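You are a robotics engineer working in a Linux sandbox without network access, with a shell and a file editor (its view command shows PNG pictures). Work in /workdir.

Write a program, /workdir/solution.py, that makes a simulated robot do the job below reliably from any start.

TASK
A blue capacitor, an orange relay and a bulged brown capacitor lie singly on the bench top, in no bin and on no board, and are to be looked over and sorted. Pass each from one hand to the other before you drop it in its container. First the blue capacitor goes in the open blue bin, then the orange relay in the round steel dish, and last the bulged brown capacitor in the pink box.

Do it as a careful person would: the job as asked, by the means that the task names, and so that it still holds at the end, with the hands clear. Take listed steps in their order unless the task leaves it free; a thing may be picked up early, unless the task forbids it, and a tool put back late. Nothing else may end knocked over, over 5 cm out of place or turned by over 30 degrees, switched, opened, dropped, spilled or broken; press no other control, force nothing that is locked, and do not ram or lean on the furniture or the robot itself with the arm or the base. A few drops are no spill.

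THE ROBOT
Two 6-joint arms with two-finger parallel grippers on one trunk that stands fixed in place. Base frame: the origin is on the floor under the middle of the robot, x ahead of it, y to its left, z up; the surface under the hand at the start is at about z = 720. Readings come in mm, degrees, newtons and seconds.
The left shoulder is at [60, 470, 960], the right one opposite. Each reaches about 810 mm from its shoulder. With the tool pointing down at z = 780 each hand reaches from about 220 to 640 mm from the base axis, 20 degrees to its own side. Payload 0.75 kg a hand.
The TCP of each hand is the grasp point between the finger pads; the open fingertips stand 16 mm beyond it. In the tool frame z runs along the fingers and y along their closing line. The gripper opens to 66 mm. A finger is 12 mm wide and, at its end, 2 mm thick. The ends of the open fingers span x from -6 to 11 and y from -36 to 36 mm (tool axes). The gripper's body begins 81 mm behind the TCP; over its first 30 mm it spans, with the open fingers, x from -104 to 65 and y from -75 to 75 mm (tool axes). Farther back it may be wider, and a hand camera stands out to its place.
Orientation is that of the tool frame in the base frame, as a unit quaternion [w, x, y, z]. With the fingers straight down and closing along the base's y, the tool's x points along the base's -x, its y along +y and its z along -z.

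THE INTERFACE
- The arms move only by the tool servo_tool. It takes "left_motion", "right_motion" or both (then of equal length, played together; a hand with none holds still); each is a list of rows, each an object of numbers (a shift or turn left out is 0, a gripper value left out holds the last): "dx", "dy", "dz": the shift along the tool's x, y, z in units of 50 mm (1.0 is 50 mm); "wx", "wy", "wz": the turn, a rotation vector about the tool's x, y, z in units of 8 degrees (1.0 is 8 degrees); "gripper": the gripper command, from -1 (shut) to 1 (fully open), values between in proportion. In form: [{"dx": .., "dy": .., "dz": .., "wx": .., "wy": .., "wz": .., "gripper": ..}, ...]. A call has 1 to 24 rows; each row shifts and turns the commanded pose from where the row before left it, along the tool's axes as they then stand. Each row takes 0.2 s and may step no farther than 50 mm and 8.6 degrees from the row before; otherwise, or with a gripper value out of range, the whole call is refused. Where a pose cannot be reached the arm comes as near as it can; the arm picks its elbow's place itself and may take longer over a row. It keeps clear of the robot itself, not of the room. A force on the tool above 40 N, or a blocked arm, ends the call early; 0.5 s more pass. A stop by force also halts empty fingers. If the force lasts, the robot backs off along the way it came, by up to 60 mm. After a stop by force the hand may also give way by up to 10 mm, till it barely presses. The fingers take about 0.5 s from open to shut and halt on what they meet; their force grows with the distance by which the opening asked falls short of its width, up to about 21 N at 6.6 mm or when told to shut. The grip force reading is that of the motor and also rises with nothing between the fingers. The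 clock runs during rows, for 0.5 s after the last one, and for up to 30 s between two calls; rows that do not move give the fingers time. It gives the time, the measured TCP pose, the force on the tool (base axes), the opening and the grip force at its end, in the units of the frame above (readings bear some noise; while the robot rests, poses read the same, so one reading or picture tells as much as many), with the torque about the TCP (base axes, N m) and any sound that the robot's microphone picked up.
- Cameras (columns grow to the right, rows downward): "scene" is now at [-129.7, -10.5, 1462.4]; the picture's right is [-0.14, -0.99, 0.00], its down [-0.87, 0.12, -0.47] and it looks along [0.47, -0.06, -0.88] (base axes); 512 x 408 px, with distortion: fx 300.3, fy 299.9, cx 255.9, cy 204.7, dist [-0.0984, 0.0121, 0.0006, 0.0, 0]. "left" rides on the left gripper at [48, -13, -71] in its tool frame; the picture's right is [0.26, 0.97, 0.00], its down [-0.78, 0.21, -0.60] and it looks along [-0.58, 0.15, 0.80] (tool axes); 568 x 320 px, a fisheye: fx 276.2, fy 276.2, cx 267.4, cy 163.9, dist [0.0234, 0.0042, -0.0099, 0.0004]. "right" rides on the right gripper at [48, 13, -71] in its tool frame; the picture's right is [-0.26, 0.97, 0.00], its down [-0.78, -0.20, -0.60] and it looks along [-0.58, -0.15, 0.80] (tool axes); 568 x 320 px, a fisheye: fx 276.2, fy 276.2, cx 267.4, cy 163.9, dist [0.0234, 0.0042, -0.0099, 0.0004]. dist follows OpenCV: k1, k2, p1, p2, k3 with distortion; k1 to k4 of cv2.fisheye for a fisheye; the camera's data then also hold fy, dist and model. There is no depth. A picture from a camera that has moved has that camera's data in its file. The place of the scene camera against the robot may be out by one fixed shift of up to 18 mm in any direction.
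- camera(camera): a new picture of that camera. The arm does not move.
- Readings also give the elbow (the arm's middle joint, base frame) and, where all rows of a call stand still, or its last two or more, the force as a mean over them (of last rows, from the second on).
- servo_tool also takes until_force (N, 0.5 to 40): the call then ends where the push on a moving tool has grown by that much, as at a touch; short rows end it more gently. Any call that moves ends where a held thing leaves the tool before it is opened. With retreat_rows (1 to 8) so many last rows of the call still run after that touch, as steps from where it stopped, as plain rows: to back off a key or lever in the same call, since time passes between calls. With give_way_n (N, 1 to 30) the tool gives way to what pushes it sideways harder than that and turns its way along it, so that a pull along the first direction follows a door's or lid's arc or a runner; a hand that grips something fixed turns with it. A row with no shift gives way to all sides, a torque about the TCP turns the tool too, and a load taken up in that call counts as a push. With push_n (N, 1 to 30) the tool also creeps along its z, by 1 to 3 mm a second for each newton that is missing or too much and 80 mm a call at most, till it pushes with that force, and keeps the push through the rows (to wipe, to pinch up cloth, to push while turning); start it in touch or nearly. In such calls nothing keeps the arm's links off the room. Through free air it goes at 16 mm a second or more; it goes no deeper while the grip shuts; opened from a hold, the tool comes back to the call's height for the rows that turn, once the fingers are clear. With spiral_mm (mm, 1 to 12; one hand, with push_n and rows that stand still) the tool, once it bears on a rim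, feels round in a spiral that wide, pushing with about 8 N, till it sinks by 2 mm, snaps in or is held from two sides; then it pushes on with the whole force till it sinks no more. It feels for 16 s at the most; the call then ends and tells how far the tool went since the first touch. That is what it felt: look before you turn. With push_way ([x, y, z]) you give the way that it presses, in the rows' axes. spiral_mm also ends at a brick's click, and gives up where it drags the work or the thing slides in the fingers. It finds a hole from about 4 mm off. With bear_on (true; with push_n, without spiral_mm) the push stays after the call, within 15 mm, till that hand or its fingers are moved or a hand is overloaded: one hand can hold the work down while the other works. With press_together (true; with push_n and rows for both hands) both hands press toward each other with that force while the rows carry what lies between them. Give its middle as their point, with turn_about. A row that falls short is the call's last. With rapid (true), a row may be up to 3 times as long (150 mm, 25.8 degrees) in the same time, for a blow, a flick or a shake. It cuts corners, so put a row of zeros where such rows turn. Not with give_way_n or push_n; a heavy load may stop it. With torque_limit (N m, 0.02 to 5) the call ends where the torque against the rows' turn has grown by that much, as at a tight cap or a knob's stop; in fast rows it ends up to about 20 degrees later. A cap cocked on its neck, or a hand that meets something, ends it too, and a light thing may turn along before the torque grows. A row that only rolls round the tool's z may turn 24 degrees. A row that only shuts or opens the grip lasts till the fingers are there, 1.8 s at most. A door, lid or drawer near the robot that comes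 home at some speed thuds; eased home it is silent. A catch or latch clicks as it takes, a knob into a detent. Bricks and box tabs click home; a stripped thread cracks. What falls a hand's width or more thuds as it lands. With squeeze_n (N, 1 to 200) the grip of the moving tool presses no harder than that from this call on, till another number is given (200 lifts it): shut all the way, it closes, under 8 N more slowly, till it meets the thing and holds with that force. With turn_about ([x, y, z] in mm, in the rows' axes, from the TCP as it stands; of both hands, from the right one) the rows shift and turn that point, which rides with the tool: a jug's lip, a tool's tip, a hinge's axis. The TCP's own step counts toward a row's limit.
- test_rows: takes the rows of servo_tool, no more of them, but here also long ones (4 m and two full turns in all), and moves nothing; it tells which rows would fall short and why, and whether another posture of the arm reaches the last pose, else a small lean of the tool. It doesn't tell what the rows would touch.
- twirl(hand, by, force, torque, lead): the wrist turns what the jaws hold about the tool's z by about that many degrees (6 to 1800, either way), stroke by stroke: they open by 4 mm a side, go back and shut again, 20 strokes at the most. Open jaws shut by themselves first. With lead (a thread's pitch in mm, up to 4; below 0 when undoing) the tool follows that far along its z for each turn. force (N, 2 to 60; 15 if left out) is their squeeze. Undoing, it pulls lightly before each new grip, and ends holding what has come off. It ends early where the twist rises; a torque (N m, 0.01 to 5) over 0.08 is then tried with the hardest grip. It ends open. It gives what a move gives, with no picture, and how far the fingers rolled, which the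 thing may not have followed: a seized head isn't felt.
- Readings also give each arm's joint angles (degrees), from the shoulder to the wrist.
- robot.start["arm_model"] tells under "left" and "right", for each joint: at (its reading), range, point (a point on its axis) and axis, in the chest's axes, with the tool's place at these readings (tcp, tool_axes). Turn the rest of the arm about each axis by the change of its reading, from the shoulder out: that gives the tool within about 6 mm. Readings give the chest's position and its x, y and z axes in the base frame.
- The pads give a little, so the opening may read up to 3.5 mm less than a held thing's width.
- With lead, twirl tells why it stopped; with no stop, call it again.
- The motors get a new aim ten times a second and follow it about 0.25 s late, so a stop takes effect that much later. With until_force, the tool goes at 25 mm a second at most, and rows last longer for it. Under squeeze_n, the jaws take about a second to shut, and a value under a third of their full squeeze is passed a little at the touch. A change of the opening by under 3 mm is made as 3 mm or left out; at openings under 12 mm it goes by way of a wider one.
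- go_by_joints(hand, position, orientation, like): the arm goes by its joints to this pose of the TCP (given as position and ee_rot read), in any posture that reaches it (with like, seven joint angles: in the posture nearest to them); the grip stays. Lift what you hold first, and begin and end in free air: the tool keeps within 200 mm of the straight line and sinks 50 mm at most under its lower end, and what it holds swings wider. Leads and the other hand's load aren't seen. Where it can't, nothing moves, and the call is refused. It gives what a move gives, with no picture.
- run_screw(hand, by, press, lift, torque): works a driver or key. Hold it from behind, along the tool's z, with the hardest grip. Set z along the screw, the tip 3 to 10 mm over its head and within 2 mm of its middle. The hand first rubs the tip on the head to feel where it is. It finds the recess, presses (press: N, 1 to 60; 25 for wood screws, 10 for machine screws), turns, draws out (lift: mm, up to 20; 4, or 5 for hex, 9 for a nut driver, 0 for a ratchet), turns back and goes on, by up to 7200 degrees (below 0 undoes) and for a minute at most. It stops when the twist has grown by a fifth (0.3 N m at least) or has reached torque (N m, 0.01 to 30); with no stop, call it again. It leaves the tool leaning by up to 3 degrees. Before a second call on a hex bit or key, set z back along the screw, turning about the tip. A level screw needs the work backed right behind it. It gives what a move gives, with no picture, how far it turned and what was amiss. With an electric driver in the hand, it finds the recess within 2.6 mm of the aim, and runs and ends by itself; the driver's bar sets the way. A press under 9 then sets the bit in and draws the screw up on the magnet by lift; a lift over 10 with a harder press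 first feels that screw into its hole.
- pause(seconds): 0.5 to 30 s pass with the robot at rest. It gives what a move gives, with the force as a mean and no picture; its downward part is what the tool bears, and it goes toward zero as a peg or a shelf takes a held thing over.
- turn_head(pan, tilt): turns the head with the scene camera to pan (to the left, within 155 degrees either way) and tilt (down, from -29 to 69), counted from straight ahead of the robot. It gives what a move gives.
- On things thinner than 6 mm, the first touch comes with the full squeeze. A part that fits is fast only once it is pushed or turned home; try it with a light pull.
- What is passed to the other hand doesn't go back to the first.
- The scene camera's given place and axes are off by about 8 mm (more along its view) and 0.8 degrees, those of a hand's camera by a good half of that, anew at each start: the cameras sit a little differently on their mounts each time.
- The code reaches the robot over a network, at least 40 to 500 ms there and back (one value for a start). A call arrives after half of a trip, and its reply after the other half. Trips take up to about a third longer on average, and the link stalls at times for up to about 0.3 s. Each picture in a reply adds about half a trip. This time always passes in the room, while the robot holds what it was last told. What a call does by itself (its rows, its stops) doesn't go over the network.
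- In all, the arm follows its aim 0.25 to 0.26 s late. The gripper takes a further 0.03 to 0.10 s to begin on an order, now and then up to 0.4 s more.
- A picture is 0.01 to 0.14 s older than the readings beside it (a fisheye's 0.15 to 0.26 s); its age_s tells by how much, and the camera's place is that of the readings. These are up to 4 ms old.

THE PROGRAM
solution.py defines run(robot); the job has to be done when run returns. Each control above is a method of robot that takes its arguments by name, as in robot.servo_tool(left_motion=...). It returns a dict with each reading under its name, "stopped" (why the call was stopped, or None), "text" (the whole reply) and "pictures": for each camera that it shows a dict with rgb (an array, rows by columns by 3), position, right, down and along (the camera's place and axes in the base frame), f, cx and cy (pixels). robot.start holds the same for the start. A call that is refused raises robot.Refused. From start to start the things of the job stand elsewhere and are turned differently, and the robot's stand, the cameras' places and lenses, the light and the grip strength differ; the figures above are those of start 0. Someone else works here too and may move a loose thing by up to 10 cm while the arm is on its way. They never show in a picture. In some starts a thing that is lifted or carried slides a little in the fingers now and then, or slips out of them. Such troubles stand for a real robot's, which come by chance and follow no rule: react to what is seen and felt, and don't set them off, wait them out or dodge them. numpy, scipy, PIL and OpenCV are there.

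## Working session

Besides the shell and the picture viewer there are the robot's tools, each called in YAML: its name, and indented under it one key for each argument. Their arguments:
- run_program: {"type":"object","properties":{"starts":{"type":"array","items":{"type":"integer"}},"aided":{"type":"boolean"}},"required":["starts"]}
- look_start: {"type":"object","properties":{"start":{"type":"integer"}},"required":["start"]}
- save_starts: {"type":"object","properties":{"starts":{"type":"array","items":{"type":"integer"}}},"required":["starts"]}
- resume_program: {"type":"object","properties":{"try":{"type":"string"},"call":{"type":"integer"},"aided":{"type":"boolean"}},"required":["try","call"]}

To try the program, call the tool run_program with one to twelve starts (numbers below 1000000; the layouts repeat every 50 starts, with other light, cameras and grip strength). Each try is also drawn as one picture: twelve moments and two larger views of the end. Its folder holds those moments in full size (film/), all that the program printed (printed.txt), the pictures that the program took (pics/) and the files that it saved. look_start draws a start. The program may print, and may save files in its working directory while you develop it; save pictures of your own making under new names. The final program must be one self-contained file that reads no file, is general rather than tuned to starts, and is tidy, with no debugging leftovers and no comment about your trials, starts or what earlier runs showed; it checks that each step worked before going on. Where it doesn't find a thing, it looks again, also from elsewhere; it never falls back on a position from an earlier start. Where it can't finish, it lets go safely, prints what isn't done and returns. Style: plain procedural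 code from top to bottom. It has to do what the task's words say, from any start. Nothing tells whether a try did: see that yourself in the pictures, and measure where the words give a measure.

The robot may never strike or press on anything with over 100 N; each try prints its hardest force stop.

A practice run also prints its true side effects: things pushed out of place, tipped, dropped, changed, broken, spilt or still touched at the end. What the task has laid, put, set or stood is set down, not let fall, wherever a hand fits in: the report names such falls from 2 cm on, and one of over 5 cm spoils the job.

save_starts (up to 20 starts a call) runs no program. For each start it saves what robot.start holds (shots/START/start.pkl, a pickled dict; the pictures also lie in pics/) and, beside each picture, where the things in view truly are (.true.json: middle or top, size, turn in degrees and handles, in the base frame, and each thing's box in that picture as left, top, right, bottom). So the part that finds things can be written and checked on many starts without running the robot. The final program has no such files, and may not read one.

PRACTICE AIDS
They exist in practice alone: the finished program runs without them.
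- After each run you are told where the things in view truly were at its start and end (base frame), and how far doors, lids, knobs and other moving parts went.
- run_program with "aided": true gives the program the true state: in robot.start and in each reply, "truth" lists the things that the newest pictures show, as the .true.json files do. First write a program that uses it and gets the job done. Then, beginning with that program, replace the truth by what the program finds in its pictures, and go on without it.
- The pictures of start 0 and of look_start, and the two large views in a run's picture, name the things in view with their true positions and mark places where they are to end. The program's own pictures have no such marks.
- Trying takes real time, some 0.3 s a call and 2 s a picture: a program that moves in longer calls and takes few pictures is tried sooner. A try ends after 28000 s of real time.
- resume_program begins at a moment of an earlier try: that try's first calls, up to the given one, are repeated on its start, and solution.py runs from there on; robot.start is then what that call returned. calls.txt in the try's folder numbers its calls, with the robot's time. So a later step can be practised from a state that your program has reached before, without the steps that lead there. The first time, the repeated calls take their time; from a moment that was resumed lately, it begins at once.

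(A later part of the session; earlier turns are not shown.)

View /workdir/runs/029_start152/film.png

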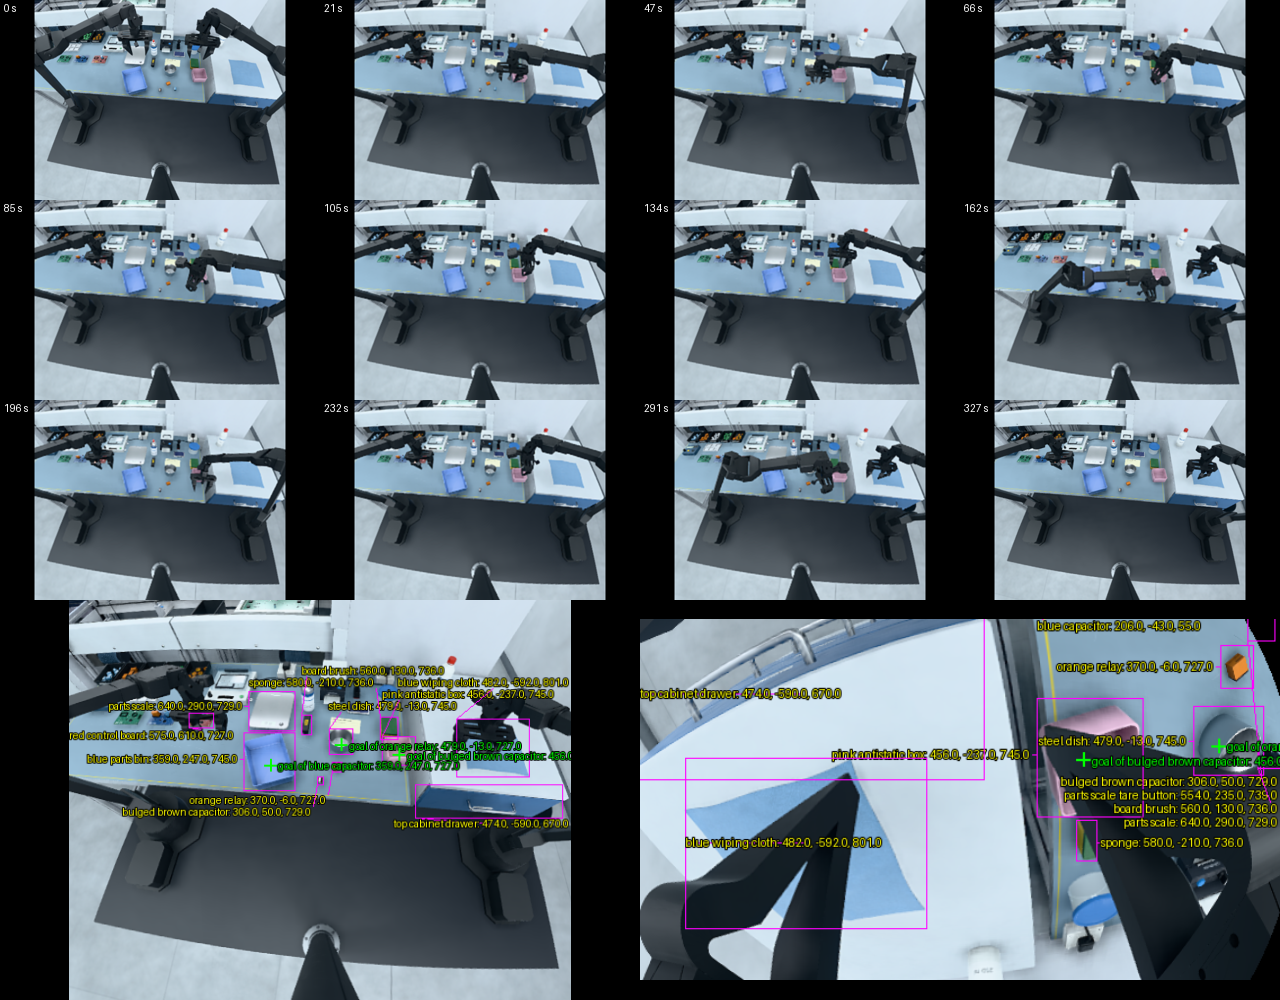

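View /workdir/tmp/b.png

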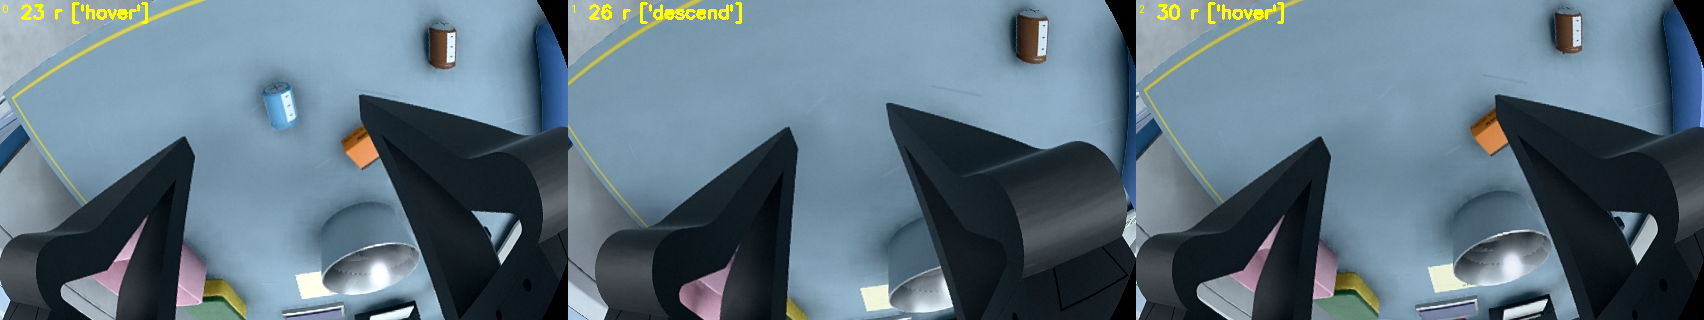

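```bash
cd /workdir && python tmp/lg.py 29.123 92 135 "brown capacitor" "steel dish" "pink box" | cut -c1-150
```

```text
92 l 4 [321.5  75.1 889.6] o65.6 [  9  -9 -10] ['sort_part', 'hand_over'] 
      hand_over ['left', 'orange relay'] True
93 l 20 [299.2 368.8 937.7] o65.6 [13 -4  2] ['locate', 'park'] 
94 l 1 [299.7 369.7 938. ] o65.6 [-2  2 -3] ['locate', 'park'] 
95 r 22 [420.8 -33.5 873.4] o28.4 [24 26 -1] ['put_in', 'locate'] 
96 look right ['locate']
      find_container ['steel dish'] [422.  -33.5] y0 0.60 d15
      locate ['steel dish'] True
97 r 4 [424.9 -30.4 796.3] o28.4 [-6 -7  4] ['sort_part', 'put_in'] 
98 look right ['put_in']
      find_container ['steel dish'] [429.4 -40.1] y0 0.40 d19
99 r 2 [427.4 -43.2 783.3] o28.4 [-6 -7  3] ['put_in', 'settle'] 
100 r 2 [431.7 -36.6 790.4] o28.4 [ 6  8 -3] ['put_in', 'settle'] 
101 r 2 [427.4 -44.8 778.5] o28.4 [22 25 -4] ['put_in', 'settle'] 
      settle ['right'] False
102 r 8 [430.8 -38.2 736.4] o28.4 [-17 -21   5] ['release', 'lower'] 
103 r 2 [429.6 -39.4 734.6] o28.4 [-19 -22   4] ['release', 'lower'] 
      lower ['right'] True
104 r grip [429.3 -39.  734.5] o36.2 [-8 -9  4] ['put_in', 'release'] 
105 r 7 [428.1 -40.6 818. ] o36.2 [-4 -4 -9] ['put_in', 'release'] 
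106 r grip [429.2 -40.7 820.5] o65.9 [-5 -6 -8] ['put_in', 'release'] 
      release ['right', 'orange relay'] True
      put_in ['right', 'orange relay', 'steel dish'] True
107 r 3 [417.8 -52.9 857.3] o65.9 [22 25  0] ['sort_part', 'search'] 
108 look right ['search']
      find_container ['steel dish'] [416.  -29.3] y0 0.63 d14
      search ['orange relay'] True
      sort_part ['orange relay', 'steel dish'] True
109 r 6 [ 369.1 -204.   885. ] o65.9 [14 13 -1] ['sort_part', 'locate'] 
110 look right ['locate']
      find_container ['pink box'] [ 394. -198.] y-3 0.82 d17
      find_part ['brown capacitor'] [239.5  41.5 729. ] y170 [28 18 18] s1.00 m0.6 L0.00
      locate ['pink box'] True
111 r 7 [ 300.3 -369.9  939.4] o65.9 [13  6  0] ['pick', 'park'] 
112 r 1 [ 300.  -369.8  939.4] o65.9 [-3 -1 -2] ['pick', 'park'] 
      choose_grasp ['left', 'brown capacitor'] None
      hover ['left', 'brown capacitor'] None
      pick ['left', 'brown capacitor'] None
113 l 11 [233.   58.4 840.4] o65.6 [-7 16  0] ['sort_part', 'search'] 
114 look left ['search']
      find_part ['brown capacitor'] [259.    5.6 729. ] y-1 [28 18 18] s0.95 m0.7 L0.00
      search ['brown capacitor'] True
      choose_grasp ['left', 'brown capacitor'] y-1 t6 w18+18 sk0 c-9 
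115 l 10 [254.    6.7 823.8] o65.6 [-10  20   0] ['pick', 'hover'] 
116 l 2 [251.8   5.5 799.6] o65.6 [ 3 -4  6] ['pick', 'hover'] 
117 look left ['hover']
      find_part ['brown capacitor'] [258.4   5.7 729. ] y-1 [28 18 18] s0.92 m0.4 L0.00
      choose_grasp ['left', 'brown capacitor'] y-1 t6 w18+11 sk0 c-14 
      hover ['left', 'brown capacitor'] y-1 t6 w18+11 sk0 c-14 
118 l grip [250.8   6.2 798.2] o28.6 [ 2 -7  5] ['sort_part', 'pick'] 
119 l 3 [252.6   5.  775.4] o28.6 [ 0 -3  6] ['descend', 'settle'] 
120 look left ['descend']
      find_part ['brown capacitor'] [258.9   5.2 729. ] y-1 [28 18 18] s0.98 m0.6 L0.00
121 l 4 [256.6   6.4 742.3] o28.6 [-9 19  5] ['descend', 'settle'] 
122 look left ['descend']
      find_part ['brown capacitor'] [259.4   4.3 729. ] y-2 [28 18 18] s0.92 m1.0 L0.00
123 l 3 [258.1   4.5 723.9] o28.6 [-10  18   5] ['descend', 'lower'] 
      lower ['left'] True
      descend ['left', 'brown capacitor'] True
124 l grip [258.7   3.2 723.8] o16.2 [-5  7  4] ['sort_part', 'pick'] 
125 l 7 [267.5   5.3 819.8] o16.2 [ -2   3 -10] ['sort_part', 'pick'] 
      pick ['left', 'brown capacitor'] y-1 t6 w18+11 sk0 c-14 
126 r 22 [ 335.7 -126.7  942.8] o65.9 [5 0 6] ['sort_part', 'hand_over'] 
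127 l 15 [336.3  20.7 895.7] o16.2 [ 13  -8 -10] ['sort_part', 'hand_over'] 
128 l 3 [335.   19.8 872.7] o16.2 [-10   8   7] ['hand_over', 'settle'] 
129 r 4 [336.7 -67.  874.7] o65.9 [-10  -9   7] ['reach_in', 'settle'] 
130 look right ['reach_in']
      find_held ['brown capacitor'] [384.5  19.6 890.3] y6 [28 18 18] s0.77 m1.1 L0.00
131 r 3 [383.1 -27.7 889.4] o65.9 [-12  -9   4] ['reach_in', 'settle'] 
132 look right ['reach_in']
      find_held ['brown capacitor'] [371.9  19.8 891.7] y156 [28 18 18] s0.71 m0.8 L0.00
133 r 2 [371.4   0.1 891.1] o65.9 [-11 -11   5] ['reach_in', 'settle'] 
134 look right ['reach_in']
      find_held ['brown capacitor'] [369.1  15.3 890. ] y19 [28 18 18] s0.56 m0.9 L0.00
135 r 4 [368.9  26.4 887.4] o65.9 [-12 -12   7] ['reach_in', 'settle'] 
      reach_in ['right', 'brown capacitor'] [369.1  15.3 890. ] y19 [28 18 18] s0.56 m0.9 L0.00
```

```bash
cd /workdir && python tmp/lg.py 29.151 68 92 "orange relay" | cut -c1-150
```

```text
68 l 14 [294.  -42.8 824.4] o66.0 [-10  25  -1] ['pick', 'hover'] 
69 l 2 [295.6 -46.9 797.9] o66.0 [ 3 -6  5] ['pick', 'hover'] 
70 look left ['hover']
      find_part ['orange relay'] [319.2 -45.9 727.5] y32 [24 29 15] s0.89 m0.6 L0.00
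      choose_grasp ['left', 'orange relay'] y212 t0 w29+18 sk0 c-13 
71 l 4 [292.3 -40.8 817.4] o66.0 [ 1 -1 -9] ['pick', 'hover'] 
72 l 12 [334.1 -41.5 805. ] o66.0 [-14  26   2] ['pick', 'hover'] 
73 look left ['hover']
      find_part ['orange relay'] [315.9 -49.8 727.5] y-148 [24 29 15] s1.00 m0.7 L0.00
      choose_grasp ['left', 'orange relay'] y-148 t0 w29+18 sk0 c-18 
      hover ['left', 'orange relay'] y-148 t0 w29+18 sk0 c-18 
74 l grip [334.4 -41.6 804.9] o46.9 [-4  8  3] ['sort_part', 'pick'] 
75 l 4 [324.6 -43.4 771.9] o46.9 [-8 18  4] ['descend', 'settle'] 
76 look left ['descend']
      find_part ['orange relay'] [327.1   3.2 727.5] y34 [24 29 15] s0.58 m1.4 L0.00
      descend ['left', 'orange relay'] False
77 l 5 [323.3 -42.6 818.3] o46.9 [ 2 -4 -8] ['sort_part', 'pick'] 
78 l grip [323.9 -43.  819.5] o66.0 [ 4 -8 -7] ['sort_part', 'pick'] 
      choose_grasp ['left', 'orange relay'] y214 t0 w29+18 sk0 c-13 
79 l 3 [341.   12.3 826.9] o66.0 [ 15 -26  -2] ['pick', 'hover'] 
80 l 3 [340.2   9.7 806.3] o66.0 [-1  1  3] ['pick', 'hover'] 
81 look left ['hover']
      find_part ['orange relay'] [331.5  37.  727.5] y-147 [24 29 15] s1.00 m0.5 L0.00
      choose_grasp ['left', 'orange relay'] y-147 t0 w29+18 sk0 c-13 
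82 l 4 [338.   11.5 817.9] o66.0 [ 2 -5 -7] ['pick', 'hover'] 
83 l 3 [342.7  43.4 799.6] o66.0 [ 12 -22  -5] ['pick', 'hover'] 
84 look left ['hover']
      find_part ['orange relay'] [332.4  35.9 727.5] y-146 [24 29 15] s0.99 m0.7 L0.00
      choose_grasp ['left', 'orange relay'] y-146 t0 w29+18 sk0 c-18 
      hover ['left', 'orange relay'] y-146 t0 w29+18 sk0 c-18 
85 l grip [342.9  44.  800. ] o46.9 [ 10 -17  -6] ['sort_part', 'pick'] 
86 l 4 [343.4  39.5 779.5] o46.9 [-7 11  5] ['descend', 'settle'] 
87 l 2 [339.7  43.4 771.3] o46.9 [-11  19   2] ['descend', 'settle'] 
88 l 3 [340.9  40.1 772.4] o46.9 [ 2 -4 -5] ['descend', 'settle'] 
89 look left ['descend']
      find_part ['orange relay'] [333.7  35.8 727.5] y-147 [24 29 15] s1.00 m0.6 L0.00
90 l 5 [336.9  37.3 745.2] o46.9 [-11  18   5] ['descend', 'settle'] 
91 l 2 [337.6  36.4 743.2] o46.9 [ 4 -5  6] ['descend', 'settle'] 
92 look left ['descend']
      find_part ['orange relay'] [335.2  35.8 727.5] y-147 [24 29 15] s0.99 m0.7 L0.00
```

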